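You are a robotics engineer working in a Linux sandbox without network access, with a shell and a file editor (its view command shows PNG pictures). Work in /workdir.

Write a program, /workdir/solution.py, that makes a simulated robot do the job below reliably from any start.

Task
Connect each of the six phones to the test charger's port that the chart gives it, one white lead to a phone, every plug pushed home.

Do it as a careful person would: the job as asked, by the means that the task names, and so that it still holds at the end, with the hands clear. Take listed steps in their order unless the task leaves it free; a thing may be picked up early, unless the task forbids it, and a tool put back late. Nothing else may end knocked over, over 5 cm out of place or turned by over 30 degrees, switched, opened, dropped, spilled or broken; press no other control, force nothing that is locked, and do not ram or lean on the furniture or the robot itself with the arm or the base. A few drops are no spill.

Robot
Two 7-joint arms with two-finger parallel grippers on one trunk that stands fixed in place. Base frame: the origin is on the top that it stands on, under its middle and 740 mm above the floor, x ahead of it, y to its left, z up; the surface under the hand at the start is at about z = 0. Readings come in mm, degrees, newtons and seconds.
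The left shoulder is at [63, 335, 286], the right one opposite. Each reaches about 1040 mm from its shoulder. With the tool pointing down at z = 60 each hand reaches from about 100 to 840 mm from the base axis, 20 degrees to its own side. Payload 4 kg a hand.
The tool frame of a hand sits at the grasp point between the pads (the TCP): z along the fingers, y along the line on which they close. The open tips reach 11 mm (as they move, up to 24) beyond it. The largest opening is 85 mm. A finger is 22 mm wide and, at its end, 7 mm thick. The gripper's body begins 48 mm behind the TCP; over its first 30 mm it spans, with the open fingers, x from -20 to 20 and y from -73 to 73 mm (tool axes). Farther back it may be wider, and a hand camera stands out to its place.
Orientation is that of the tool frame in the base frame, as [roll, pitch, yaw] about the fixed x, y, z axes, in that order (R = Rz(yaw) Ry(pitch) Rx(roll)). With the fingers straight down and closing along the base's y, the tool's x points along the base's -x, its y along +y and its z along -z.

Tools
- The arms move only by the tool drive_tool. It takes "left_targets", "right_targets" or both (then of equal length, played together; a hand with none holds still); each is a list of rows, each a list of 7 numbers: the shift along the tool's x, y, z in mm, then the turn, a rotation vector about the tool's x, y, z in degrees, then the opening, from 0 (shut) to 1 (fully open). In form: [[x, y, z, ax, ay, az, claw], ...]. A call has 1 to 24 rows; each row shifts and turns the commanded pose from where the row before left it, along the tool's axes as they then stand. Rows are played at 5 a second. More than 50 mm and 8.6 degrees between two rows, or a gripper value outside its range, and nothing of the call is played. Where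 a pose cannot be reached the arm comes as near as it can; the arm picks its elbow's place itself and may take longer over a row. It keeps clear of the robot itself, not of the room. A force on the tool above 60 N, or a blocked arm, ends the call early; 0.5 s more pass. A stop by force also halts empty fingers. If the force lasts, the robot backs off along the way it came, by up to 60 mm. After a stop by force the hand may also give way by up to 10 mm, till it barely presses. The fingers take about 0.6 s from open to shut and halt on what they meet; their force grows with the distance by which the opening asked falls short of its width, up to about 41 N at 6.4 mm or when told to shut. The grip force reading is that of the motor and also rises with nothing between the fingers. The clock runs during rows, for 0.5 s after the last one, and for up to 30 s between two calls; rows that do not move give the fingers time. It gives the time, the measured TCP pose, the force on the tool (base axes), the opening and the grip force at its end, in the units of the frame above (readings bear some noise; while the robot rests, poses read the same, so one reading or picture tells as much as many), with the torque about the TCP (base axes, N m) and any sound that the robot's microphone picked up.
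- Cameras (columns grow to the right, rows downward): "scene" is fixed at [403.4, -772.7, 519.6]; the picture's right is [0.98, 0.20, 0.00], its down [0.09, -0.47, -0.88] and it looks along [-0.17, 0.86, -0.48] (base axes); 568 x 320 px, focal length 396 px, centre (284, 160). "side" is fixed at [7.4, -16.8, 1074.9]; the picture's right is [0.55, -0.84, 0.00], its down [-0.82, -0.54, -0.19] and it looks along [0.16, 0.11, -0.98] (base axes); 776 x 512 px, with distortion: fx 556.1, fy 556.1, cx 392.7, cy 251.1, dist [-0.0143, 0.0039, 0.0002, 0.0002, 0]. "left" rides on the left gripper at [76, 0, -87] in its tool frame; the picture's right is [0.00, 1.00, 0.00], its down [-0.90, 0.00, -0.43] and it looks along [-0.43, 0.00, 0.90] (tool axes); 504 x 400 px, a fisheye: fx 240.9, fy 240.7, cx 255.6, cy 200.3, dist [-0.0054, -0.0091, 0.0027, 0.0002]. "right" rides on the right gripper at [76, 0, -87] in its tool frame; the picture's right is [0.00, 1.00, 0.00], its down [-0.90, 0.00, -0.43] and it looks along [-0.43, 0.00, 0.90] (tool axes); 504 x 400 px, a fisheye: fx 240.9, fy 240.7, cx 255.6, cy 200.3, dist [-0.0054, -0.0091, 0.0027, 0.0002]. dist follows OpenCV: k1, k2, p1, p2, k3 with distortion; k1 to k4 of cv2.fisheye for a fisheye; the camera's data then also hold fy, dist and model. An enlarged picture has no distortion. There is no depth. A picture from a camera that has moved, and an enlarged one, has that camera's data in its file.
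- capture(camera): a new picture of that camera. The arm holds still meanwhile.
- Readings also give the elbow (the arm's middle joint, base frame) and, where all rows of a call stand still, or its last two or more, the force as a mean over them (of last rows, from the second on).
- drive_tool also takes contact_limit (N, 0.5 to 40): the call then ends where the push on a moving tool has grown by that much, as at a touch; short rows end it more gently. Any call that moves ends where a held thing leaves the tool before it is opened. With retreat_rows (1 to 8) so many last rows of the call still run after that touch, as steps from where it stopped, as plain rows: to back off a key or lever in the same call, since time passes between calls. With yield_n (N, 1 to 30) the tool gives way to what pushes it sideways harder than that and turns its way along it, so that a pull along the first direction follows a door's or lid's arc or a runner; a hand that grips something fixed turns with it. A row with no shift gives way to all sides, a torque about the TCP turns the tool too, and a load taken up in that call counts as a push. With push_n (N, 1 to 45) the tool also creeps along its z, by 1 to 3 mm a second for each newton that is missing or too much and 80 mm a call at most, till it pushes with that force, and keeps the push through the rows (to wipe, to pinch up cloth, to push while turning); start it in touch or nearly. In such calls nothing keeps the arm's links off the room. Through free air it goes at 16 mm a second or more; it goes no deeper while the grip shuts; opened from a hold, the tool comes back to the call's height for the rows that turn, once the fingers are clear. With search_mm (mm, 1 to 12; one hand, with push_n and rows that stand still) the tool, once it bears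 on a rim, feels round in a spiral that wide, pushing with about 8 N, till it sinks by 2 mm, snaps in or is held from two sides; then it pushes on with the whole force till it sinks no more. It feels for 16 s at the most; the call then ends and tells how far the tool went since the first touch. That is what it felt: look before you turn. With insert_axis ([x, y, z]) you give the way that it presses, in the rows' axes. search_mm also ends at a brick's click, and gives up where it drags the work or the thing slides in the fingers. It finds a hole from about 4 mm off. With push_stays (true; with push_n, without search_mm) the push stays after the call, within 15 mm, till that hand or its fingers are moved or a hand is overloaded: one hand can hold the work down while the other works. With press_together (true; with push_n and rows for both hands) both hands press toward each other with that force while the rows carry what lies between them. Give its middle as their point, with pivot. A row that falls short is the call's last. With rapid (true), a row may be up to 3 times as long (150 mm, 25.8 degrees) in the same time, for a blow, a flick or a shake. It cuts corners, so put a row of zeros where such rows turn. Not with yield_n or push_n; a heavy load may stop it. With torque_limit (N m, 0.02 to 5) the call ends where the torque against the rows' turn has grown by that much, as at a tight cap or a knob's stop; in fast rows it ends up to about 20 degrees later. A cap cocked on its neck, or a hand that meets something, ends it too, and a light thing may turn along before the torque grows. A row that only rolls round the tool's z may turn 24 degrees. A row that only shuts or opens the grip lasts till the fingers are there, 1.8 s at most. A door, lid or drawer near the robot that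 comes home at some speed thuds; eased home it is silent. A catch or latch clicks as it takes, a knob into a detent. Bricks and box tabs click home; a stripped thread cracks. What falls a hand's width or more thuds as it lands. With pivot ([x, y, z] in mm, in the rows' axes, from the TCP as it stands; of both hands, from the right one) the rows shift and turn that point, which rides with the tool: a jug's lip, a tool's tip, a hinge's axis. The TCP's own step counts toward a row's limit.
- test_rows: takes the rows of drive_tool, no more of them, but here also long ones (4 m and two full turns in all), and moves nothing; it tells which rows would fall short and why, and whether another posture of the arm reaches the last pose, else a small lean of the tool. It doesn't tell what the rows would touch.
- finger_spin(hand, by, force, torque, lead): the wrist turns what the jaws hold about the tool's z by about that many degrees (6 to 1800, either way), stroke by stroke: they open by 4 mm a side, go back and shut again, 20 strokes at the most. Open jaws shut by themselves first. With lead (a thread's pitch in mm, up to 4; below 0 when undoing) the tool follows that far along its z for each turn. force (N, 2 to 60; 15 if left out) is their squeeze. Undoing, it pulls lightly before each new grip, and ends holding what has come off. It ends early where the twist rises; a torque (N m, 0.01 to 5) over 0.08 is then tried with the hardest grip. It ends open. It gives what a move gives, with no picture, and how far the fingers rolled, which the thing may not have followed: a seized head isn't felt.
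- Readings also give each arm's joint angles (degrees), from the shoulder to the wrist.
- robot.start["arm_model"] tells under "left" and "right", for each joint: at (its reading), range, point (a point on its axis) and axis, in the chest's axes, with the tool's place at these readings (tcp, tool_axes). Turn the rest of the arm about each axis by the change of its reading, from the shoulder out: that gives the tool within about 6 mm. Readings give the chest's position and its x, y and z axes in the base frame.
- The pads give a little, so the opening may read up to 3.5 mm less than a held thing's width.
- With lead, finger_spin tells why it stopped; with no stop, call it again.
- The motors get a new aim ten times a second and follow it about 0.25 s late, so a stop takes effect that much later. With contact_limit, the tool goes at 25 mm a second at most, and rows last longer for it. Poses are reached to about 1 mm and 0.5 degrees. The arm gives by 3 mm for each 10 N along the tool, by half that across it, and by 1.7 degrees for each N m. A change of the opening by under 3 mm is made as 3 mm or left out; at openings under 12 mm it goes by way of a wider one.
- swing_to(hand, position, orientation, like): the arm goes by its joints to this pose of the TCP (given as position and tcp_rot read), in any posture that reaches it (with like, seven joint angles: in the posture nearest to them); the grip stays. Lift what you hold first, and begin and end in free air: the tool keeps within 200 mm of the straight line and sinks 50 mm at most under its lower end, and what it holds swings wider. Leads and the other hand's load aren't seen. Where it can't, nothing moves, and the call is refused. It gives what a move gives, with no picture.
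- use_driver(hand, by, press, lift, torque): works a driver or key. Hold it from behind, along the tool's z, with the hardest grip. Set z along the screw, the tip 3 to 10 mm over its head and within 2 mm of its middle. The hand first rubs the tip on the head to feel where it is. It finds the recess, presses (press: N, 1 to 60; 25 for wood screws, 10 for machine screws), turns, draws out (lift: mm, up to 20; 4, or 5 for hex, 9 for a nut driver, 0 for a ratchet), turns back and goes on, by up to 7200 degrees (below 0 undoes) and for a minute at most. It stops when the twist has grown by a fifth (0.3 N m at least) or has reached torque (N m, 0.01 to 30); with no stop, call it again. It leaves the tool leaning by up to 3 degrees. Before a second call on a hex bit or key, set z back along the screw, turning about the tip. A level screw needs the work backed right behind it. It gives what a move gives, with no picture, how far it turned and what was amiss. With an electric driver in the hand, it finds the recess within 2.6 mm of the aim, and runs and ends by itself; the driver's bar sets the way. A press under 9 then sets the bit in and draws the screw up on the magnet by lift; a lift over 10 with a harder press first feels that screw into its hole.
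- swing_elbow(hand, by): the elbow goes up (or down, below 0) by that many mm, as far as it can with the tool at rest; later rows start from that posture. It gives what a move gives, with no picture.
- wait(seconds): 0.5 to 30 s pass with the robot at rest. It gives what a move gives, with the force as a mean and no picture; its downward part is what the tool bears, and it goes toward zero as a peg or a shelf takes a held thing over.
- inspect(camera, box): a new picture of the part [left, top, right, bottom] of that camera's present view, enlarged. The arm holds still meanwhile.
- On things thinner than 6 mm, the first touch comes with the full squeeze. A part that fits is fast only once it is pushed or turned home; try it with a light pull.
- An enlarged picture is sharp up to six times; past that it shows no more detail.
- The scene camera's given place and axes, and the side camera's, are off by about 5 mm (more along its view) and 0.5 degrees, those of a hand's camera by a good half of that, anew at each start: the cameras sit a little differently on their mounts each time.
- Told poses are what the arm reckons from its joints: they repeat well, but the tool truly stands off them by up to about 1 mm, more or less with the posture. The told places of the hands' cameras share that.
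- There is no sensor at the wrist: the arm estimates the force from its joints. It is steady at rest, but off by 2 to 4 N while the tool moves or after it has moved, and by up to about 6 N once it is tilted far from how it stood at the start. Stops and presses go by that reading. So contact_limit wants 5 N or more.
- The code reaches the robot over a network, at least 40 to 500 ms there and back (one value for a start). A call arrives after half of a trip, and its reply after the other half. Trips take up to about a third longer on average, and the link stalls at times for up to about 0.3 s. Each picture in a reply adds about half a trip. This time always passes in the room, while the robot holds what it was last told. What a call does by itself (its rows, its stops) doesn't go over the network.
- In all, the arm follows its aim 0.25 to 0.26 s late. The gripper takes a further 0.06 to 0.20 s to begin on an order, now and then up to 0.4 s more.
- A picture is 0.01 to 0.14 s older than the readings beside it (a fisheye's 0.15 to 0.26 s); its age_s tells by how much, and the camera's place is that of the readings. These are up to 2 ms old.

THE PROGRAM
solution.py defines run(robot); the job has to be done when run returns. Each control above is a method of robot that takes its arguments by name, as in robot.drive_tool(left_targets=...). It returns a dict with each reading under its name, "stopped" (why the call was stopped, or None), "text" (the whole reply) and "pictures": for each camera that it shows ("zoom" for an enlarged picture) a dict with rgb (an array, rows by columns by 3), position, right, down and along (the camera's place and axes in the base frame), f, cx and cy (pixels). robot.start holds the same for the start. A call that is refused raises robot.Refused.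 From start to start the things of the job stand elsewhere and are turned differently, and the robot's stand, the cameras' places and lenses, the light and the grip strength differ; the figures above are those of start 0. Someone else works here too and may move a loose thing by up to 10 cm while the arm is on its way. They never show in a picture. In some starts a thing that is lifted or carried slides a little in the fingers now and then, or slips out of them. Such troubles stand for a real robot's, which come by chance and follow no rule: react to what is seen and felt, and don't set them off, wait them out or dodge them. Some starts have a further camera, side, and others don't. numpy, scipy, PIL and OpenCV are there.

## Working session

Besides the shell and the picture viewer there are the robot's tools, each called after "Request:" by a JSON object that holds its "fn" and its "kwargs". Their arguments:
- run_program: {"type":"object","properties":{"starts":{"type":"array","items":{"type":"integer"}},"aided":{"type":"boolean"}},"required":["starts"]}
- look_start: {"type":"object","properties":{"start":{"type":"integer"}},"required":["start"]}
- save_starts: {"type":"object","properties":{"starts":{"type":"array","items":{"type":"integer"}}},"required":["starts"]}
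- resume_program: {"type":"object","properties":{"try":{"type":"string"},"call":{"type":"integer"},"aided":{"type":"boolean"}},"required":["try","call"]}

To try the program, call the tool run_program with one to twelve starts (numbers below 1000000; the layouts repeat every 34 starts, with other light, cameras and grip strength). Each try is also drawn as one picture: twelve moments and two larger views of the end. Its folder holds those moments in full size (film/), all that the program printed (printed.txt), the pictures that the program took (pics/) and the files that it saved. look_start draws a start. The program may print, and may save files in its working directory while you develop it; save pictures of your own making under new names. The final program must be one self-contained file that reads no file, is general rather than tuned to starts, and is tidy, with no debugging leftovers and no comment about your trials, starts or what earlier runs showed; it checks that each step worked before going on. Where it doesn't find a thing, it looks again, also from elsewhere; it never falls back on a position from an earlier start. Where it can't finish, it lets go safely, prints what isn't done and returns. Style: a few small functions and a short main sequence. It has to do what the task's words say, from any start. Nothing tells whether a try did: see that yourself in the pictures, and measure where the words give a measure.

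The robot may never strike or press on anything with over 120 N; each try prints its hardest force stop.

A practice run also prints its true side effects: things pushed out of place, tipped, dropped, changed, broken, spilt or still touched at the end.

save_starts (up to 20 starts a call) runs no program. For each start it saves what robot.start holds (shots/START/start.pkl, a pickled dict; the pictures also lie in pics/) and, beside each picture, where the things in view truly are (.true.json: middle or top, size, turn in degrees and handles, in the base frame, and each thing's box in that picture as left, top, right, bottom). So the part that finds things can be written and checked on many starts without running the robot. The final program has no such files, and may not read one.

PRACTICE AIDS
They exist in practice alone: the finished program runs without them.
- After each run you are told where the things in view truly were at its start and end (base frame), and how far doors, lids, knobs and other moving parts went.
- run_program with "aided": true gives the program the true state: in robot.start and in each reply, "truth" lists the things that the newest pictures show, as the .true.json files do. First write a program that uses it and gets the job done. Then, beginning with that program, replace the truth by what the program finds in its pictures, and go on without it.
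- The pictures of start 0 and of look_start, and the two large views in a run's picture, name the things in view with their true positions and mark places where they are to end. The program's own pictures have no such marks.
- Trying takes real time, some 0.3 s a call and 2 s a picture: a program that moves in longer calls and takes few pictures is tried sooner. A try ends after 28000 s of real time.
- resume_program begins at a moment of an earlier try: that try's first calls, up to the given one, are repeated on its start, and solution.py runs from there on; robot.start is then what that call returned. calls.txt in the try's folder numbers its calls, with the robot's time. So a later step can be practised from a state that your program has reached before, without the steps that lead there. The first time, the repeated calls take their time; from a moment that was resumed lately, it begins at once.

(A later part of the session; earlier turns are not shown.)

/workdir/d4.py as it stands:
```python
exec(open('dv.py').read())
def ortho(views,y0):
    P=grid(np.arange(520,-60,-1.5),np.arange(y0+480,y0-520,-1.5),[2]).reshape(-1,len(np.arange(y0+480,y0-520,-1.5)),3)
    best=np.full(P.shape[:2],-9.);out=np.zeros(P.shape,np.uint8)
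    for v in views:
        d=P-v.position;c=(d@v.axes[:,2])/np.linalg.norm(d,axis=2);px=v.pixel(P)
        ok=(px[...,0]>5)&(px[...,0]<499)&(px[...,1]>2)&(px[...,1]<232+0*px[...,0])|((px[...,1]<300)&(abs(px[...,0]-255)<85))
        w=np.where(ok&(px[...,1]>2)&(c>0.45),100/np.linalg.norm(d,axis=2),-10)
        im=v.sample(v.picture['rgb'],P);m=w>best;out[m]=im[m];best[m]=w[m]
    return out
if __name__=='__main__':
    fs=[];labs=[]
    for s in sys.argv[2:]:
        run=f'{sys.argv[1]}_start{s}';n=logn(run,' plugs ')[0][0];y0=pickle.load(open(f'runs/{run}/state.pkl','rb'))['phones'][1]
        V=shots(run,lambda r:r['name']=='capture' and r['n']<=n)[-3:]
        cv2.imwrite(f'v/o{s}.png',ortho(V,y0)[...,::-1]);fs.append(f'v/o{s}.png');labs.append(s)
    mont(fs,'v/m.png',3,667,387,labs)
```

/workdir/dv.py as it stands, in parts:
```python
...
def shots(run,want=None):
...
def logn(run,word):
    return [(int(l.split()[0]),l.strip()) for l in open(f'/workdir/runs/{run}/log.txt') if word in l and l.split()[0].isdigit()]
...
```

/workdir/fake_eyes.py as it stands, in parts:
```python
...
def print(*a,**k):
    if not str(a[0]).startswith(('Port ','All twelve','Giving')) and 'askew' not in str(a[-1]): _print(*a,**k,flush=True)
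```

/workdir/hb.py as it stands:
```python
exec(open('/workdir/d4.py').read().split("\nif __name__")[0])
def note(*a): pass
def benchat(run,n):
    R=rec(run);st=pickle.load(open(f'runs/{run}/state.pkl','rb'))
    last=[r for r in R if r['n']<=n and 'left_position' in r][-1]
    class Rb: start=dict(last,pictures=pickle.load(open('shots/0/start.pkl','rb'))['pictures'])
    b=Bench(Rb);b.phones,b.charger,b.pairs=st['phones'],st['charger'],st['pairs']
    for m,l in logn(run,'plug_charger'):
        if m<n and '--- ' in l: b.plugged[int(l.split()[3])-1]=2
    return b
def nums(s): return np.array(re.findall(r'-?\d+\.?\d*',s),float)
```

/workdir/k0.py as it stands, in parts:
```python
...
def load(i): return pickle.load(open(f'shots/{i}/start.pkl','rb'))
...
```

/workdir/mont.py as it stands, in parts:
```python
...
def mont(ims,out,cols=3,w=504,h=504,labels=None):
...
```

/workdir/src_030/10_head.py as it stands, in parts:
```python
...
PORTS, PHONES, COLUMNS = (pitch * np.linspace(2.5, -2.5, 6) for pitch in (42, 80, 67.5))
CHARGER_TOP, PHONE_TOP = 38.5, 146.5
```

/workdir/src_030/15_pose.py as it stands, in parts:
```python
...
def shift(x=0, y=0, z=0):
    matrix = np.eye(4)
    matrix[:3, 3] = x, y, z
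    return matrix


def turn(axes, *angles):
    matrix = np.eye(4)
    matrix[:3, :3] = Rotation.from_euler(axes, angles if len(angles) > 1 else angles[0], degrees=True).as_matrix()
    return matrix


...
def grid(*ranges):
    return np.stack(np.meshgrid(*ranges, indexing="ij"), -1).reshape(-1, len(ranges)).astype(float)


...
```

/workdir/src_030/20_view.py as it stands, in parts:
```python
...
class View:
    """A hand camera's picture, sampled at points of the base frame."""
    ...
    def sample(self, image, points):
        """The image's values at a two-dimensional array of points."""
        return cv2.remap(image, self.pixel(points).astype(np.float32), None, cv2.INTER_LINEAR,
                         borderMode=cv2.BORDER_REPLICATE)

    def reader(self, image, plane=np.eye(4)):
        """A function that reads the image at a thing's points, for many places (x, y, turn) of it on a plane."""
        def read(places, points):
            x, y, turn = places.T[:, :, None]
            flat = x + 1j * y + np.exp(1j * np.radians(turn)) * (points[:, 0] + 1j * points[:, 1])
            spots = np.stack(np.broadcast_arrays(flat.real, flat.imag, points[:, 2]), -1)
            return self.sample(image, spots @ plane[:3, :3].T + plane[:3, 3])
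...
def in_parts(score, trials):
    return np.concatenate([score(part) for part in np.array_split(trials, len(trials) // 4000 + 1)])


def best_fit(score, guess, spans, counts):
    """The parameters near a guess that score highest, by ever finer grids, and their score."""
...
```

```bash
cd /workdir && cat > h5.py <<'EOF'
exec(open('hb.py').read())
import glob
D=[]
for f in sorted(glob.glob('runs/0[23][0678]_start*/log.txt')):
    run=f.split('/')[1]
    if run[:3]=='020' or run in('027_start19',): continue
    S=logn(run,'survey [')
    if not S: continue
    c0=nums(S[-1][1].split('survey')[1])[5:8];pts={};C=[];port=None
    for l in open(f):
        if '--- ' in l: port=int(l.split()[3])-1;step=l.split()[4]
        if ' charger [' in l and port not in [p for n,p in C]: C.append((int(l.split()[0]),port))
        if ' socket [' in l and step=='plug_charger' and float(l.split()[-1])>1.2 and not(run=='030_start75' and port==3): pts[port]=nums(l.split('socket')[1])[:2]
    if len(pts)<3: continue
    o=PORTS[list(pts)];P=np.array(list(pts.values()));A=np.c_[np.ones(len(o)),o];s=np.linalg.lstsq(A,P,rcond=None)[0]
    c=np.r_[s[0],np.degrees(np.arctan2(-s[1,0],s[1,1]))]
    V={v.r['n']:v for v in shots(run,[n for n,p in C]+[int(S[-1][0])])}
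    def pack(v): return dict(pic=v.picture,cam=np.r_[np.c_[v.axes,v.position],[[0,0,0,1]]])
    for k,(n,p) in enumerate(C): D.append(dict(run=run,n=n,port=p,k=k,true=c,survey=c0,**pack(V[n])))
    D.append(dict(run=run,n=S[-1][0],port=-1,k=-1,true=c,survey=c0,phones=nums(S[-1][1].split('survey')[1])[:3],**pack(V[S[-1][0]])))
pickle.dump(D,open('v/ch.pkl','wb'));print(len(D))
E=np.array([d['survey']-d['true'] for d in D if d['k']<0]);print('survey err',E.mean(0),E.std(0),abs(E).max(0))
fs=[];labs=[]
for d in D:
    if (d['run'],d['k']) in [('030_start75',2),('030_start93',5),('030_start79',5),('028_start52',5),('030_start73',4),('030_start75',-1)]:
        v=View(d['pic'],d['cam']);F=shift(*d['true'][:2],CHARGER_TOP)@turn('Z',d['true'][2])
        G=grid(np.arange(70,-90,-.8),np.arange(220,-220,-.8),[0]).reshape(200,-1,3)@F[:3,:3].T+F[:3,3]
        cv2.imwrite(f'v/o{len(fs)}.png',v.sample(d['pic']['rgb'],G)[...,::-1]);fs.append(f'v/o{len(fs)}.png');labs.append(f"{d['run']} {d['k']}")
mont(fs,'v/m.png',2,825,300,labs)
EOF
python3 h5.py
```

```text
318
survey err [ 0.69 -2.39 -0.02] [1.78 1.97 0.64] [4.9  7.55 1.33]
```

View /workdir/v/m.png

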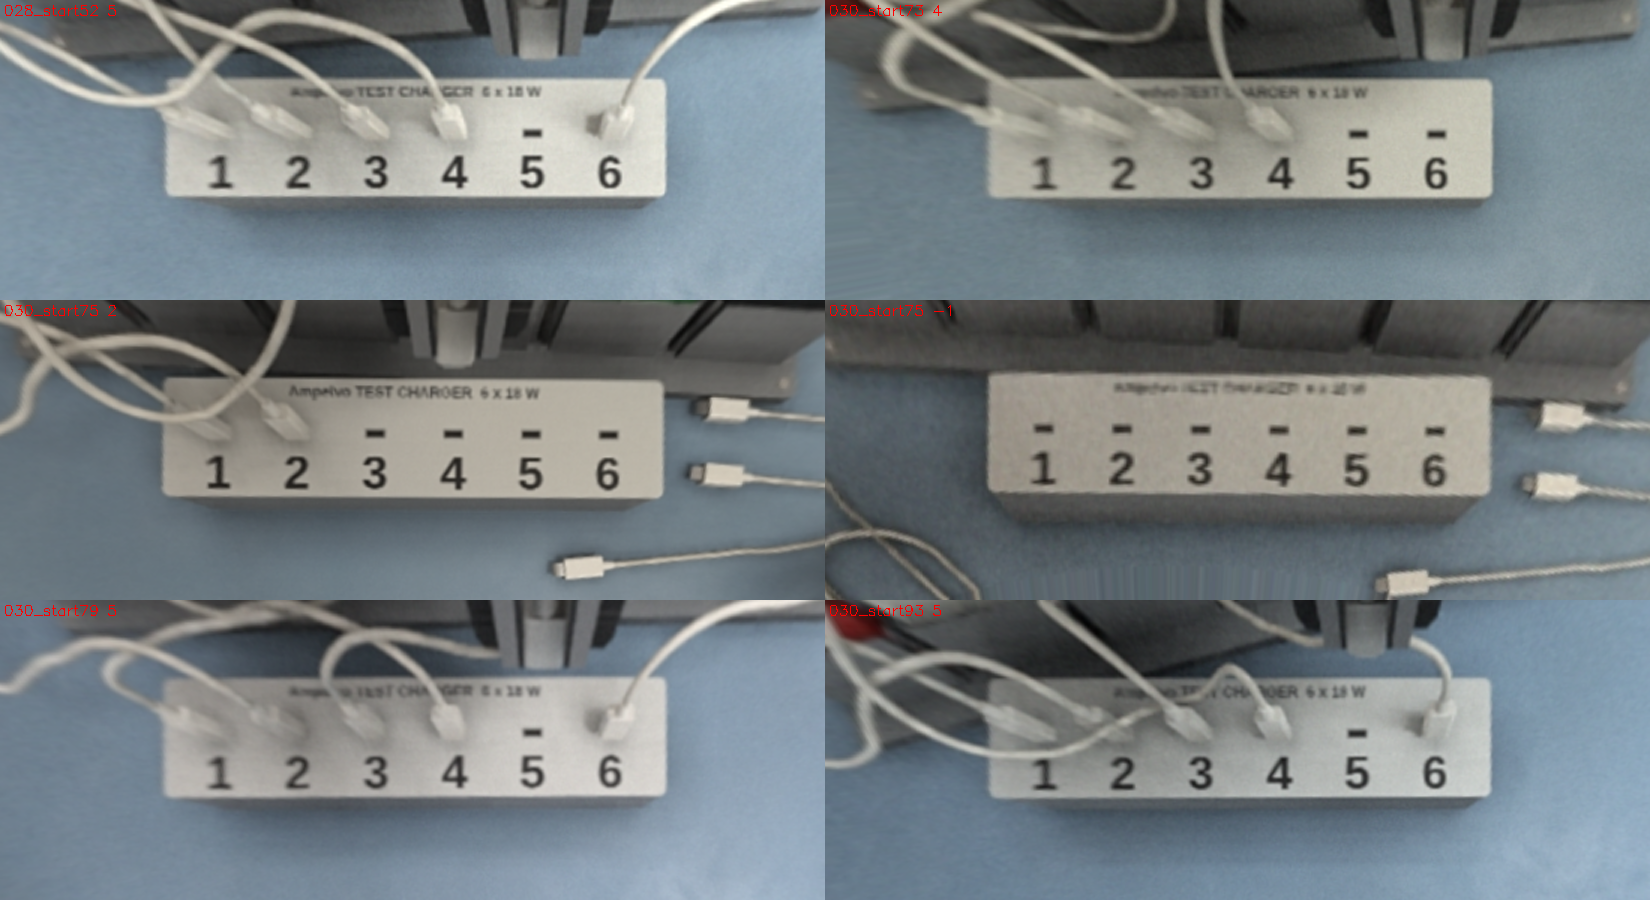

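```bash
cd /workdir && cat > h6.py <<'EOF'
exec(open('hb.py').read())
D=pickle.load(open('v/ch.pkl','rb'))
def mk(view,var):
    read=view.reader(view.grey);readw=view.reader(view.white)
    def old(places):
        def darker(ahead,across): return np.minimum(light-read(places,grid(ahead,across,[CHARGER_TOP])),0.4).mean(1)
        blank=read(places,grid([-28,0,14],np.r_[PORTS+21,-126],[CHARGER_TOP]));light=blank.mean(1,keepdims=True)
        return darker([0],PORTS)+darker([-22],PORTS)+darker([-39],PORTS)+darker([37],PORTS)+darker([-15,15],[-141,141])-4*blank.std(1)
    def new(places):
        def step(image,inner,outer,most):
            a,b=(view.reader(image)(places,grid(*p,[CHARGER_TOP])) for p in(inner,outer))
            return np.clip(a-b,-most,most).mean(1)/most
        gaps=np.r_[PORTS+21,-126];front=[-28,-20,-12,-4]
        ends=[step(view.white,(front,[s*129]),(front,[s*138]),0.2) for s in(1,-1)]
        digits=step(view.grey,([-27,-21,-15],PORTS-14),([-27,-21,-15],PORTS),0.4)+step(view.grey,([-27,-21,-15],PORTS+14),([-27,-21,-15],PORTS),0.4)
        edge=step(view.grey,([-30],gaps),([-38],gaps),0.3)
        slots=step(view.grey,([-8],PORTS),([0],PORTS),0.4)
        return (2*np.minimum(*ends)+digits+edge+var*slots)
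    return old if var<0 else new
for var in map(float,sys.argv[1:]):
    out=[]
    for d in D:
        v=View(d['pic'],d['cam']);sc=mk(v,var);g=d['phones']-[100,0,0] if d['k']<0 else d['survey']+[20,-30,5]
        T=g+grid(np.linspace(-70,70,47),np.linspace(-100,100,51),np.linspace(-21,21,21));S=in_parts(sc,T)
        p,f=best_fit(sc,T[S.argmax()],[3,4,2.1],[3,3,3])
        far=np.linalg.norm(T[:,:2]-d['true'][:2],axis=1)>18
        _,f2=best_fit(sc,T[far][S[far].argmax()],[3,4,2.1],[3,3,3])
        out.append([d['k'],*(p-d['true']),f,f2,S[~far].max()-S[far].max()])
    O=np.array(out);print('var',var)
    for k in range(-1,6):
        o=O[O[:,0]==k];print(k,'mean',o[:,1:4].mean(0).round(1),'sd',o[:,1:4].std(0).round(1),'max',abs(o[:,1:4]).max(0).round(1),'fit min %.2f'%o[:,4].min(),'alias max %.2f'%o[:,5].max(),'coarse margin min %.2f'%o[:,6].min())
EOF
export OMP_NUM_THREADS=1; (timeout 570 python3 h6.py -1 > v/a.txt & timeout 570 python3 h6.py 0.5 > v/b.txt; wait); cat v/a.txt v/b.txt
```

```text
var -1.0
-1 mean [ 0.7 -2.4 -0.1] sd [1.7 2.  0.6] max [4.7 7.5 1.3] fit min 1.33 alias max 1.51 coarse margin min 0.28
0 mean [ 0.1 -1.3  0.1] sd [1.1 1.  0.7] max [2.6 3.3 1.5] fit min 1.54 alias max 1.43 coarse margin min 0.22
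1 mean [-0.4 -0.8  0.7] sd [0.8 0.5 0.6] max [2.3 2.3 1.4] fit min 1.53 alias max 1.42 coarse margin min 0.30
2 mean [-1.2 -3.   0.5] sd [1.3 1.9 0.8] max [4.1 5.3 1.9] fit min 1.22 alias max 1.35 coarse margin min 0.13
3 mean [-1.3 -0.8  0.6] sd [1.5 2.7 0.9] max [5.5 5.3 2.2] fit min 1.02 alias max 1.21 coarse margin min 0.07
4 mean [-1.1 -3.7 -0.4] sd [2.5 2.2 1. ] max [6.3 5.7 2.1] fit min 1.12 alias max 1.18 coarse margin min 0.09
5 mean [-3.7 -1.7 -0.2] sd [2.6 2.7 1. ] max [6.2 5.1 2.4] fit min 0.99 alias max 1.21 coarse margin min 0.03
var 0.5
-1 mean [-0.  -2.8  0.6] sd [1.5 1.5 0.4] max [4.4 5.8 1.3] fit min 3.39 alias max 4.21 coarse margin min 0.18
0 mean [-0.7 -1.6  0.6] sd [0.7 0.9 0.4] max [2.4 2.9 1.3] fit min 4.84 alias max 3.89 coarse margin min 0.89
1 mean [-0.7 -1.9  0.9] sd [0.6 0.7 0.4] max [1.7 3.  1.5] fit min 4.97 alias max 3.73 coarse margin min 1.49
2 mean [-0.8 -2.8  0.9] sd [0.7 0.5 0.3] max [2.9 4.1 1.7] fit min 5.10 alias max 3.79 coarse margin min 1.34
3 mean [-1.  -2.6  0.8] sd [0.6 0.5 0.3] max [2.6 3.6 1.6] fit min 5.11 alias max 3.73 coarse margin min 1.34
4 mean [-0.6 -4.   0.5] sd [1.1 0.9 0.4] max [2.6 5.5 1.2] fit min 4.68 alias max 3.47 coarse margin min 0.94
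5 mean [-0.8 -3.4  0.6] sd [0.9 0.8 0.5] max [2.4 5.4 1.7] fit min 4.84 alias max 3.25 coarse margin min 1.34
```

```bash
cd /workdir && python3 - <<'EOF'
s=open('h6.py').read()
s=s.replace("ends=[step(view.white,(front,[s*129]),(front,[s*138]),0.2) for s in(1,-1)]","ends=[step(view.white+var*view.grey,(front,[s*129]),(front,[s*138]),0.25) for s in(1,-1)]").replace("var*slots","0.5*slots")
s=s.replace("    for d in D:\n","    D=[d for d in D if d['k'] in(-1,4)]\n    for d in D:\n").replace("for k in range(-1,6):","print([(d['run'],o[4].round(1),o[5].round(1)) for d,o in zip(D,O) if o[4]<4.4 or o[5]>3.9])\n    for k in (-1,4):")
open('h6.py','w').write(s)
EOF
export OMP_NUM_THREADS=1; (timeout 570 python3 h6.py 0 0.3 > v/a.txt & timeout 570 python3 h6.py 0.6 1 > v/b.txt; wait); cat v/a.txt v/b.txt | sed 's/np.float64//g'
```

```text
var 0.0
[('026_start33', (4.7), (4.2)), ('027_start0', (4.8), (4.1)), ('027_start17', (3.7), (3.2)), ('028_start49', (4.8), (4.0)), ('028_start52', (3.4), (3.2)), ('028_start54', (5.5), (4.1))]
-1 mean [-0.  -2.7  0.6] sd [1.5 1.4 0.4] max [4.4 5.7 1.3] fit min 3.39 alias max 4.16 coarse margin min 0.22
4 mean [-0.7 -3.8  0.6] sd [1.1 0.9 0.4] max [2.6 5.5 1.3] fit min 4.62 alias max 3.47 coarse margin min 0.99
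var 0.3
[('026_start33', (4.7), (4.2)), ('027_start0', (4.8), (4.1)), ('027_start17', (3.7), (3.2)), ('028_start38', (5.5), (3.9)), ('028_start49', (4.8), (4.0)), ('028_start52', (3.4), (3.2)), ('028_start54', (5.5), (4.1))]
-1 mean [-0.  -2.8  0.6] sd [1.5 1.4 0.4] max [4.4 5.7 1.3] fit min 3.39 alias max 4.19 coarse margin min 0.18
4 mean [-0.6 -4.   0.5] sd [1.1 0.9 0.4] max [2.6 5.5 1.2] fit min 4.68 alias max 3.47 coarse margin min 1.22
var 0.6
[('026_start28', (5.5), (4.0)), ('026_start33', (4.7), (4.1)), ('027_start0', (4.8), (4.1)), ('027_start17', (3.7), (3.2)), ('028_start38', (5.5), (3.9)), ('028_start49', (4.8), (4.0)), ('028_start52', (3.4), (3.2)), ('028_start54', (5.5), (4.1))]
-1 mean [-0.  -2.7  0.6] sd [1.5 1.4 0.4] max [4.4 5.7 1.3] fit min 3.39 alias max 4.14 coarse margin min 0.18
4 mean [-0.6 -4.   0.5] sd [1.  0.9 0.4] max [2.6 5.5 1.2] fit min 4.72 alias max 3.62 coarse margin min 1.27
var 1.0
[('026_start12', (5.5), (4.1)), ('026_start28', (5.5), (4.2)), ('026_start31', (5.5), (4.1)), ('026_start33', (4.7), (4.2)), ('027_start0', (4.8), (4.1)), ('027_start10', (5.5), (4.1)), ('027_start17', (3.7), (3.2)), ('027_start31', (5.5), (4.1)), ('028_start38', (5.5), (3.9)), ('028_start49', (4.8), (4.0)), ('028_start52', (3.4), (3.2)), ('028_start54', (5.5), (4.2)), ('030_start71', (5.5), (4.0))]
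-1 mean [-0.  -2.7  0.6] sd [1.5 1.4 0.4] max [4.4 5.7 1.3] fit min 3.39 alias max 4.19 coarse margin min 0.18
4 mean [-0.6 -4.   0.5] sd [1.1 0.9 0.4] max [2.6 5.5 1.2] fit min 4.72 alias max 3.76 coarse margin min 1.33
```

```bash
cd /workdir; wc -l src/* solution.py; cat src/10_head* src/15_pose* src/20_view*
```

```text
    28 src/10_head.py
    55 src/15_pose.py
   258 src/20_view.py
   189 src/30_arm.py
   160 src/40_robot.py
   604 src/50_job.py
  1345 solution.py
  2639 total
"""Connects each phone to the charger port that the chart gives it.

A lead lies flat, but its plugs go in upright.  So the right hand takes a plug
across its front and passes it to the left hand, which takes it from behind and
plugs it in.  The lead's other plug is caught while it hangs from the left hand.

Lengths are in mm and angles in degrees.  Poses are 4 x 4 matrices.  A plug's
frame lies in the middle of its body, with z toward its tip and y across its width.
"""
import re
import warnings
from collections import namedtuple
from contextlib import suppress
from itertools import combinations

import cv2
import numpy as np
from scipy.optimize import linear_sum_assignment
from scipy.spatial.distance import cdist
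from scipy.spatial.transform import Rotation

warnings.filterwarnings("ignore", "Gimbal lock")

LEFT, RIGHT = "left", "right"

# Offsets from the middle of their row, from left to right, which is from port 1 to port 6.
PORTS, PHONES, COLUMNS = (pitch * np.linspace(2.5, -2.5, 6) for pitch in (42, 80, 67.5))
CHARGER_TOP, PHONE_TOP = 38.5, 146.5


# ---------------------------------------------------------------- poses

def shift(x=0, y=0, z=0):
    matrix = np.eye(4)
    matrix[:3, 3] = x, y, z
    return matrix


def turn(axes, *angles):
    matrix = np.eye(4)
    matrix[:3, :3] = Rotation.from_euler(axes, angles if len(angles) > 1 else angles[0], degrees=True).as_matrix()
    return matrix


def pose(x, y, z, yaw, pitch=0):
    """A hand with its camera's side toward the bearing yaw, its fingers tilted from straight down toward that side."""
    return shift(x, y, z) @ turn("ZYX", yaw, -pitch, 180)


def steps(start, goals, stride=40):
    """Poses in straight lines from start through the goals, near enough together for one row each."""
    path = []
    for goal in goals:
        way = goal[:3, 3] - start[:3, 3]
        twist = Rotation.from_matrix(start[:3, :3].T @ goal[:3, :3]).as_rotvec()
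        count = int(np.ceil(max(np.linalg.norm(way) / stride, np.degrees(np.linalg.norm(twist)) / 7, 1e-3)))
        for part in np.arange(1, count + 1) / count:
            path.append(shift(*way * part) @ start)
            path[-1][:3, :3] = start[:3, :3] @ Rotation.from_rotvec(twist * part).as_matrix()
        start = goal
    return path


def grid(*ranges):
    return np.stack(np.meshgrid(*ranges, indexing="ij"), -1).reshape(-1, len(ranges)).astype(float)


def unit(vectors):
    return vectors / np.linalg.norm(vectors, axis=-1, keepdims=True)


def above(place, height):
    return shift(z=height) @ place


def moved(frame, offsets):
    """A frame shifted along its x, y and z, then tilted about its x and y, then twisted about its z."""
    return frame @ shift(*offsets[:3]) @ turn("XYZ", *offsets[3:])


def facing(plug, direction):
    """Of a plug's two frames, the one whose x points more in a direction."""
    return plug if plug[:3, 0] @ direction > 0 else plug @ turn("Z", 180)


# ---------------------------------------------------------------- pictures

class View:
    """A hand camera's picture, sampled at points of the base frame."""

    def __init__(self, picture, camera):
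        self.picture, self.position, self.axes = picture, camera[:3, 3], camera[:3, :3]
        self.colour = np.log(picture["rgb"].astype(np.float32) + 8)
        self.soft, self.grey = cv2.GaussianBlur(self.colour, (0, 0), 1), self.colour.mean(2)
        self.white = self.colour[..., 0] - self.colour[..., 2] + 0.3 * self.grey  # as against the blue table

    def pixel(self, points):
        picture = self.picture
        x, y, z = np.moveaxis((points - self.position) @ self.axes, -1, 0)
        if picture.get("model") == "fisheye":
            radius = np.hypot(x, y) + 1e-9
            angle = np.arctan2(radius, z)
            scale = angle * np.polyval([*picture["dist"][::-1], 1], angle ** 2) / radius
        else:
            scale = 1 / np.maximum(z, 1e-3)
        return np.stack([picture["cx"] + picture["f"] * x * scale,
                         picture["cy"] + picture.get("fy", picture["f"]) * y * scale], -1)

    def sample(self, image, points):
        """The image's values at a two-dimensional array of points."""
        return cv2.remap(image, self.pixel(points).astype(np.float32), None, cv2.INTER_LINEAR,
                         borderMode=cv2.BORDER_REPLICATE)

    def reader(self, image, plane=np.eye(4)):
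        """A function that reads the image at a thing's points, for many places (x, y, turn) of it on a plane."""
        def read(places, points):
            x, y, turn = places.T[:, :, None]
            flat = x + 1j * y + np.exp(1j * np.radians(turn)) * (points[:, 0] + 1j * points[:, 1])
            spots = np.stack(np.broadcast_arrays(flat.real, flat.imag, points[:, 2]), -1)
            return self.sample(image, spots @ plane[:3, :3].T + plane[:3, 3])
        return read


def in_parts(score, trials):
    return np.concatenate([score(part) for part in np.array_split(trials, len(trials) // 4000 + 1)])


def best_fit(score, guess, spans, counts):
    """The parameters near a guess that score highest, by ever finer grids, and their score."""
    guess, spans, counts = (np.array(value, float) for value in (guess, spans, counts))
    for _ in range(4):
        trials = guess + grid(*(np.linspace(-span, span, 2 * int(count) + 1) for span, count in zip(spans, counts)))
        scores = in_parts(score, trials)
        guess, spans, counts = trials[scores.argmax()], spans / np.maximum(counts, 1), np.minimum(counts, 3)
    return guess, scores.max()


def contrast(first, second, enough=0.5):
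    return np.minimum(np.linalg.norm(first - second, axis=-1), enough).mean(1)


def find_phones(view):
    """The place of the row of phones, how well it fits, and the phones' colours from left to right."""
    read = view.reader(view.colour)

    def score(places):
        face = lambda across, height: read(places, grid([-4.5], PHONES + across, [height + 1.5]))
        middle = face(0, 125)
        edges = sum(contrast(middle, face(*spot)) for spot in ((38, 125), (-38, 125), (0, 158), (0, 84), (0, 101)))
        flaws = sum(contrast(middle, face(*spot)) for spot in ((27, 125), (-27, 125), (15, 138), (0, 70), (0, 50)))
        return edges - flaws

    place, fit = best_fit(score, [450, 200, 0], [90, 300, 6], [18, 75, 2])
    return place, fit, np.median(read(place[None], grid([-4.5], PHONES, range(114, 136, 3))).reshape(6, -1, 3), 1)


def find_chart(view, phones):
    """How well the chart behind the phones fits, and its colours from port 1 on."""
    read = view.reader(view.colour)

    def row(places, across, height):
        return read(places, grid([0.62 * height], COLUMNS + across, [154 + height]))

    def score(places):
        middle, paper = row(places, 0, 0), np.maximum(row(places, 21, 0), row(places, -21, 0))
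        words = np.mean([paper - row(places, across, -30) for across in (-12, -4, 4, 12)], (0, 3))
        flaws = sum(contrast(middle, row(places, *spot)) for spot in ((8, 13), (-8, 13), (8, -13), (-8, -13)))
        return 2 * contrast(middle, paper) + 2 * np.minimum(words.min(1), 0.2) - flaws - contrast(paper, row(places, 0, -50))

    place, fit = best_fit(score, phones + [135, 0, 0], [50, 110, 9], [12, 28, 5])
    return fit, np.median([row(place[None], across, height)[0] for across in (-5, 5) for height in (-10, 0, 10)], 0)


def find_charger(view, guess):
    """The place of the charger's row of ports, and how well it fits."""
    read = view.reader(view.grey)

    def score(places):
        def darker(ahead, across):
            return np.minimum(light - read(places, grid(ahead, across, [CHARGER_TOP])), 0.4).mean(1)

        blank = read(places, grid([-28, 0, 14], np.r_[PORTS + 21, -126], [CHARGER_TOP]))
        light = blank.mean(1, keepdims=True)
        return (darker([0], PORTS) + darker([-22], PORTS) + darker([-39], PORTS) + darker([37], PORTS)
                + darker([-15, 15], [-141, 141]) - 4 * blank.std(1))

    return best_fit(score, guess, [70, 100, 21], [23, 25, 10])


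def pair_up(chart, phones):
    """For each port, the number from the left of the phone that has its colour."""
    chart, phones = (colours - colours.mean(0) for colours in (chart, phones))
    return linear_sum_assignment(((chart[:, None] - phones) ** 2).sum(2))[1]


def camera_error(view, tool):
    """How far a hand's camera stands off its told place (tool axes), from the light strips on its open fingers."""
    grey, length = cv2.GaussianBlur(np.exp(view.grey), (0, 0), 0.7), np.arange(-22, 0, 3)

    def score(errors):
        def level(across, along):
            points = grid([11], np.r_[across, np.negative(across)], along) - errors[:, None]
            return view.sample(grey, points @ tool[:3, :3].T + tool[:3, 3]).mean(1)

        return sum(np.maximum(edge, 0) ** 0.5 for step in (0.4, 1.2) for edge in (
            level([44.5 + step], length) - level([44.5 - step], length),
            level([49.5 - step], length) - level([49.5 + step], length),
            level([46, 47, 48], [-25 + 2 * step]) - level([46, 47, 48], [-25 - 2 * step]))) / level([44, 47, 50], length) ** 0.5

    return best_fit(score, [0, 0, 0], [8, 7, 10], [12, 10, 10])


Pattern = namedtuple("Pattern", "points shape enough")


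def pattern(first, last, half_width, enough):
    """Points round a white thing that lies on the table along x, the brightness expected at them, and the least fit."""
    points = grid(np.arange(first, last + 1, 2), np.arange(-11, 12, 2), [0])
    shape = np.clip((half_width(points[:, 0]) - abs(points[:, 1])) / 2 + 0.5, 0, 1)
    return Pattern(points, unit(shape - shape.mean()), enough)


PLUG = pattern(-31, 27, lambda x: np.select([x > end for end in (19, 12, -12, -19)], [-1, 4.33, 6.5, 2.7], 1.75), 0.77)
CORD = pattern(-15, 15, lambda x: 1.75, 0.6)


def fit_lying(view, thing, *search):
    """The place near a guess (see `best_fit`) of a plug or a piece of cord on the table, and how well it fits."""
    read = view.reader(view.white, shift(z=4))

    def score(places):
        seen = read(places, thing.points)
        return seen @ thing.shape / np.sqrt(seen.var(1) * len(thing.shape) + 0.3)

    return best_fit(score, *search)


def find_lying(view, thing, *ranges):
    """Plugs or pieces of cord on the table within ranges of x and y, as rows of x, y and turn; the clearest first."""
    xs, ys = (np.arange(low, high, 2) for low, high in ranges)
    image = view.reader(view.white, shift(z=4))(grid(xs, [0], [0]), grid([0], ys, [0]))
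    blobs = cv2.GaussianBlur(image, (0, 0), 2) - cv2.GaussianBlur(image, (0, 0), 6)
    peaks = np.flatnonzero((blobs == cv2.dilate(blobs, np.ones((13, 13)))) & (blobs > 0.06))
    spots = grid(xs, ys, [90])[peaks[np.argsort(-blobs.flat[peaks])][:36]]
    fits, found = [fit_lying(view, thing, spot, [8, 8, 180 if thing is PLUG else 85], [3, 3, 15]) for spot in spots], []
    for place, fit in sorted(fits, key=lambda best: -best[1]):
        if fit > thing.enough and all(np.linalg.norm(place[:2] - other[:2]) > 10 for other in found):
            found.append(place)
    return found


def find_socket(view, socket, span):
    """The pose of the socket near a guess, and how well it fits: a dark slot in a lighter rim."""
    read = view.reader(cv2.GaussianBlur(view.grey, (0, 0), 1), socket)
    length, ends = np.linspace(-3.6, 3.6, 5), [-0.7, 0.7]

    def score(places):
        level = lambda across, along: read(places, grid(across, along, [0])).mean(1)
        sides = [level([sign * 2.05], length) - level([sign * 1.2], length) for sign in (-1, 1)]
        sides += [level(ends, [sign * 5.0]) - level(ends, [sign * 4.1]) for sign in (-1, 1)]
        return np.mean(sides, 0) + np.min(sides, 0)

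    (x, y, _), fit = best_fit(score, [0, 0, 0], [span, span, 0], [4 * span, 4 * span, 0])
    return socket @ shift(x, y), fit


def plug_edges(eyes):
    """For eyes in a plug's frame: points on its edges, the way out across each, and how many of their faces show."""
    across = unit(np.cross(eyes, [0, 0, 1]))[:, None] * [[1], [-1]]
    lines = [np.sign(across) * [2.2, 4.7, 0] + 1.8 * across + [0, 0, z] for z in range(-11, 12, 3)]
    lines += [radius * across + [0, 0, z] for z, radius in ((-16, 2.6), (-18.5, 2.3), (-22, 1.75))]
    points, outs, faces = [*lines], [across] * len(lines), [np.ones((len(eyes), 2 * len(lines)))]
    rim = np.vstack([grid([-4, 4], [-4, -1.5, 1.5, 4], [0]), grid([-1.5, 1.5], [-6.5, 6.5], [0]),
                     grid([-3.5, 3.5], [-6, 6], [0])])
    sides = unit(np.sign(rim) * (abs(rim) > [3, 5, 0]))
    for end in np.array([[0, 0, -1], [0, 0, 1]]):
        rays = eyes[:, None] - rim - 12 * end
        out = unit(np.cross(rays, np.cross(sides, end)))
        points.append(eyes[:, None] - rays)
        outs.append(out * np.sign((out * (sides + end)).sum(2, keepdims=True)))
        faces.append(1 * (rays @ end > 0) + ((rays * sides).sum(2) > 0))
    return np.hstack(points), np.hstack(outs), np.hstack(faces)


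def plug_fit(view, places, axes, step):
    """How well a picture shows a plug's edges, give or take a step, for many poses of it."""
    points, outs, faces = plug_edges(((view.position - places)[:, None] @ axes)[:, 0])
    inner, outer = (view.sample(view.soft, places[:, None] + (points + side * outs) @ axes.swapaxes(1, 2))
                    for side in (-step, step))
    whiter = np.tanh((inner - outer) @ [11, 1, -9]) * (faces == 1)
    strength = np.tanh(5 * np.linalg.norm(inner - outer, axis=2)) * (faces > 0)
    return (whiter.sum(1) / (faces == 1).sum(1) + strength.sum(1) / (faces > 0).sum(1)) / 2


def locate_plug(views, frame, spans, twist=0, count=8000, held=True):
    """The offsets of a plug in the air from a frame (see `moved`), within spans, and how well they fit."""
    def score(offsets):
        places = offsets[:, :3] @ frame[:3, :3].T + frame[:3, 3]
        axes = frame[:3, :3] @ Rotation.from_euler("XYZ", offsets[:, 3:], degrees=True).as_matrix()
        slip = abs(offsets) @ [0, 0, 0.02, 0, 0.004, 0]  # a held plug has most likely stayed as it was taken
        return np.mean([plug_fit(view, places, axes, step) for view in views], 0) - held * slip

    random, middle = np.random.default_rng(0), np.array([0, 0, 0, 0, 0, twist])
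    trials = random.uniform(middle - spans, middle + spans, (count, 6))
    for step, kept in zip(np.geomspace(2.5, 0.35, 12), np.geomspace(200, 10, 12).astype(int)):
        fits = in_parts(score, trials)
        best = np.argsort(-fits)[:kept]
        first, second, third = trials[random.choice(best, (3, 1000))]
        stray = random.normal(size=(1000, 6)) * step * [0.4, 0.4, 0.4, 1.5, 1.5, 3]
        stray += (second - third) * random.uniform(0, 0.7, (1000, 1)) ** 2
        trials = np.vstack([trials[best], np.clip(first + stray, middle - spans, middle + spans)])
    return trials[0], fits.max()


def run_up(view, plug, ahead):
    """The way from a grip on a lying plug to where the table ahead of it is bare enough for the fingers to land."""
    runs, read = np.arange(0, 54 - ahead, 12), view.reader(view.white, shift(z=4))
    soles = [grid(np.arange(-12, 13, 2) + ahead + run, [-18, -15, -12, 12, 15, 18], [0]) for run in runs]
    seen = np.array([read(plug[None, :3], sole)[0] for sole in soles])
    clutter = np.percentile(abs(seen - np.median(seen)), 92, axis=1)
    return turn("Z", plug[2])[:3, 0] * runs[np.argmin(clutter + runs / 150)]


def find_held(view, tool, guess):
    """The pose in the tool of a plug that is held from behind, as deep as a guess; by the edges of its body and tip."""
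    read, depth = view.reader(view.soft, tool @ turn("X", 90)), guess[2, 3]

    def score(trials):
        places = np.c_[trials[:, 0], np.full(len(trials), depth), trials[:, 1]]

        def edge(out, along, across):
            inner, outer = (read(places, grid([out + side], [along], [-across, across])) for side in (-0.3, 0.3))
            return contrast(inner, outer, 0.3)

        flaws = np.sort([edge(4, along, 3) for along in np.arange(-9, 10)], 0)[-2:].sum(0)
        return (edge(1.2, 18.2, 3) - edge(1.2, 18.2, 5.2) + edge(4, 11.7, 3) + edge(4, 11.3, 5.2) + 2 * edge(4, -11.7, 3)
                - flaws - ((trials[:, 0] - guess[0, 3]) / 20) ** 2 - (trials[:, 1] / 40) ** 2)

    (x, lean), fit = best_fit(score, [0, 0], [9, 20], [45, 20])
    note("held", depth, x, -lean, fit)
    return shift(x, 0, depth) @ turn("Y", -lean)
```

```bash
cd /workdir; cat h6.py; cat h5.py; cat build.py
```

```text
exec(open('hb.py').read())
D=pickle.load(open('v/ch.pkl','rb'))
def mk(view,var):
    read=view.reader(view.grey);readw=view.reader(view.white)
    def old(places):
        def darker(ahead,across): return np.minimum(light-read(places,grid(ahead,across,[CHARGER_TOP])),0.4).mean(1)
        blank=read(places,grid([-28,0,14],np.r_[PORTS+21,-126],[CHARGER_TOP]));light=blank.mean(1,keepdims=True)
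        return darker([0],PORTS)+darker([-22],PORTS)+darker([-39],PORTS)+darker([37],PORTS)+darker([-15,15],[-141,141])-4*blank.std(1)
    def new(places):
        def step(image,inner,outer,most):
            a,b=(view.reader(image)(places,grid(*p,[CHARGER_TOP])) for p in(inner,outer))
            return np.clip(a-b,-most,most).mean(1)/most
        gaps=np.r_[PORTS+21,-126];front=[-28,-20,-12,-4]
        ends=[step(view.white+var*view.grey,(front,[s*129]),(front,[s*138]),0.25) for s in(1,-1)]
        digits=step(view.grey,([-27,-21,-15],PORTS-14),([-27,-21,-15],PORTS),0.4)+step(view.grey,([-27,-21,-15],PORTS+14),([-27,-21,-15],PORTS),0.4)
        edge=step(view.grey,([-30],gaps),([-38],gaps),0.3)
        slots=step(view.grey,([-8],PORTS),([0],PORTS),0.4)
        return (2*np.minimum(*ends)+digits+edge+0.5*slots)
    return old if var<0 else new
for var in map(float,sys.argv[1:]):
    out=[]
    D=[d for d in D if d['k'] in(-1,4)]
    for d in D:
        v=View(d['pic'],d['cam']);sc=mk(v,var);g=d['phones']-[100,0,0] if d['k']<0 else d['survey']+[20,-30,5]
        T=g+grid(np.linspace(-70,70,47),np.linspace(-100,100,51),np.linspace(-21,21,21));S=in_parts(sc,T)
        p,f=best_fit(sc,T[S.argmax()],[3,4,2.1],[3,3,3])
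        far=np.linalg.norm(T[:,:2]-d['true'][:2],axis=1)>18
        _,f2=best_fit(sc,T[far][S[far].argmax()],[3,4,2.1],[3,3,3])
        out.append([d['k'],*(p-d['true']),f,f2,S[~far].max()-S[far].max()])
    O=np.array(out);print('var',var)
    print([(d['run'],o[4].round(1),o[5].round(1)) for d,o in zip(D,O) if o[4]<4.4 or o[5]>3.9])
    for k in (-1,4):
        o=O[O[:,0]==k];print(k,'mean',o[:,1:4].mean(0).round(1),'sd',o[:,1:4].std(0).round(1),'max',abs(o[:,1:4]).max(0).round(1),'fit min %.2f'%o[:,4].min(),'alias max %.2f'%o[:,5].max(),'coarse margin min %.2f'%o[:,6].min())
exec(open('hb.py').read())
import glob
D=[]
for f in sorted(glob.glob('runs/0[23][0678]_start*/log.txt')):
    run=f.split('/')[1]
    if run[:3]=='020' or run in('027_start19',): continue
    S=logn(run,'survey [')
    if not S: continue
    c0=nums(S[-1][1].split('survey')[1])[5:8];pts={};C=[];port=None
    for l in open(f):
        if '--- ' in l: port=int(l.split()[3])-1;step=l.split()[4]
        if ' charger [' in l and port not in [p for n,p in C]: C.append((int(l.split()[0]),port))
        if ' socket [' in l and step=='plug_charger' and float(l.split()[-1])>1.2 and not(run=='030_start75' and port==3): pts[port]=nums(l.split('socket')[1])[:2]
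    if len(pts)<3: continue
    o=PORTS[list(pts)];P=np.array(list(pts.values()));A=np.c_[np.ones(len(o)),o];s=np.linalg.lstsq(A,P,rcond=None)[0]
    c=np.r_[s[0],np.degrees(np.arctan2(-s[1,0],s[1,1]))]
    V={v.r['n']:v for v in shots(run,[n for n,p in C]+[int(S[-1][0])])}
    def pack(v): return dict(pic=v.picture,cam=np.r_[np.c_[v.axes,v.position],[[0,0,0,1]]])
    for k,(n,p) in enumerate(C): D.append(dict(run=run,n=n,port=p,k=k,true=c,survey=c0,**pack(V[n])))
    D.append(dict(run=run,n=S[-1][0],port=-1,k=-1,true=c,survey=c0,phones=nums(S[-1][1].split('survey')[1])[:3],**pack(V[S[-1][0]])))
pickle.dump(D,open('v/ch.pkl','wb'));print(len(D))
E=np.array([d['survey']-d['true'] for d in D if d['k']<0]);print('survey err',E.mean(0),E.std(0),abs(E).max(0))
fs=[];labs=[]
for d in D:
    if (d['run'],d['k']) in [('030_start75',2),('030_start93',5),('030_start79',5),('028_start52',5),('030_start73',4),('030_start75',-1)]:
        v=View(d['pic'],d['cam']);F=shift(*d['true'][:2],CHARGER_TOP)@turn('Z',d['true'][2])
        G=grid(np.arange(70,-90,-.8),np.arange(220,-220,-.8),[0]).reshape(200,-1,3)@F[:3,:3].T+F[:3,3]
        cv2.imwrite(f'v/o{len(fs)}.png',v.sample(d['pic']['rgb'],G)[...,::-1]);fs.append(f'v/o{len(fs)}.png');labs.append(f"{d['run']} {d['k']}")
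mont(fs,'v/m.png',2,825,300,labs)
import sys,glob,re
code=''.join(open(f).read() for f in sorted(glob.glob('/workdir/src/*.py')))
if sys.argv[1]=='final':
    code=''.join(l for l in code.splitlines(True) if not re.match(r'\s*(note|snap|overview)\(',l))
else:
    code+=f'\nSNAPS={"nosnap" not in sys.argv};DEV=None\n'+open('/workdir/dev_tail.py').read()
    for a in sys.argv[2:]:
        if a.endswith('.py'): code+=open(a).read()
compile(code,'s','exec');open('/workdir/solution.py','w').write(code);print(len(code.splitlines()),'lines')
```

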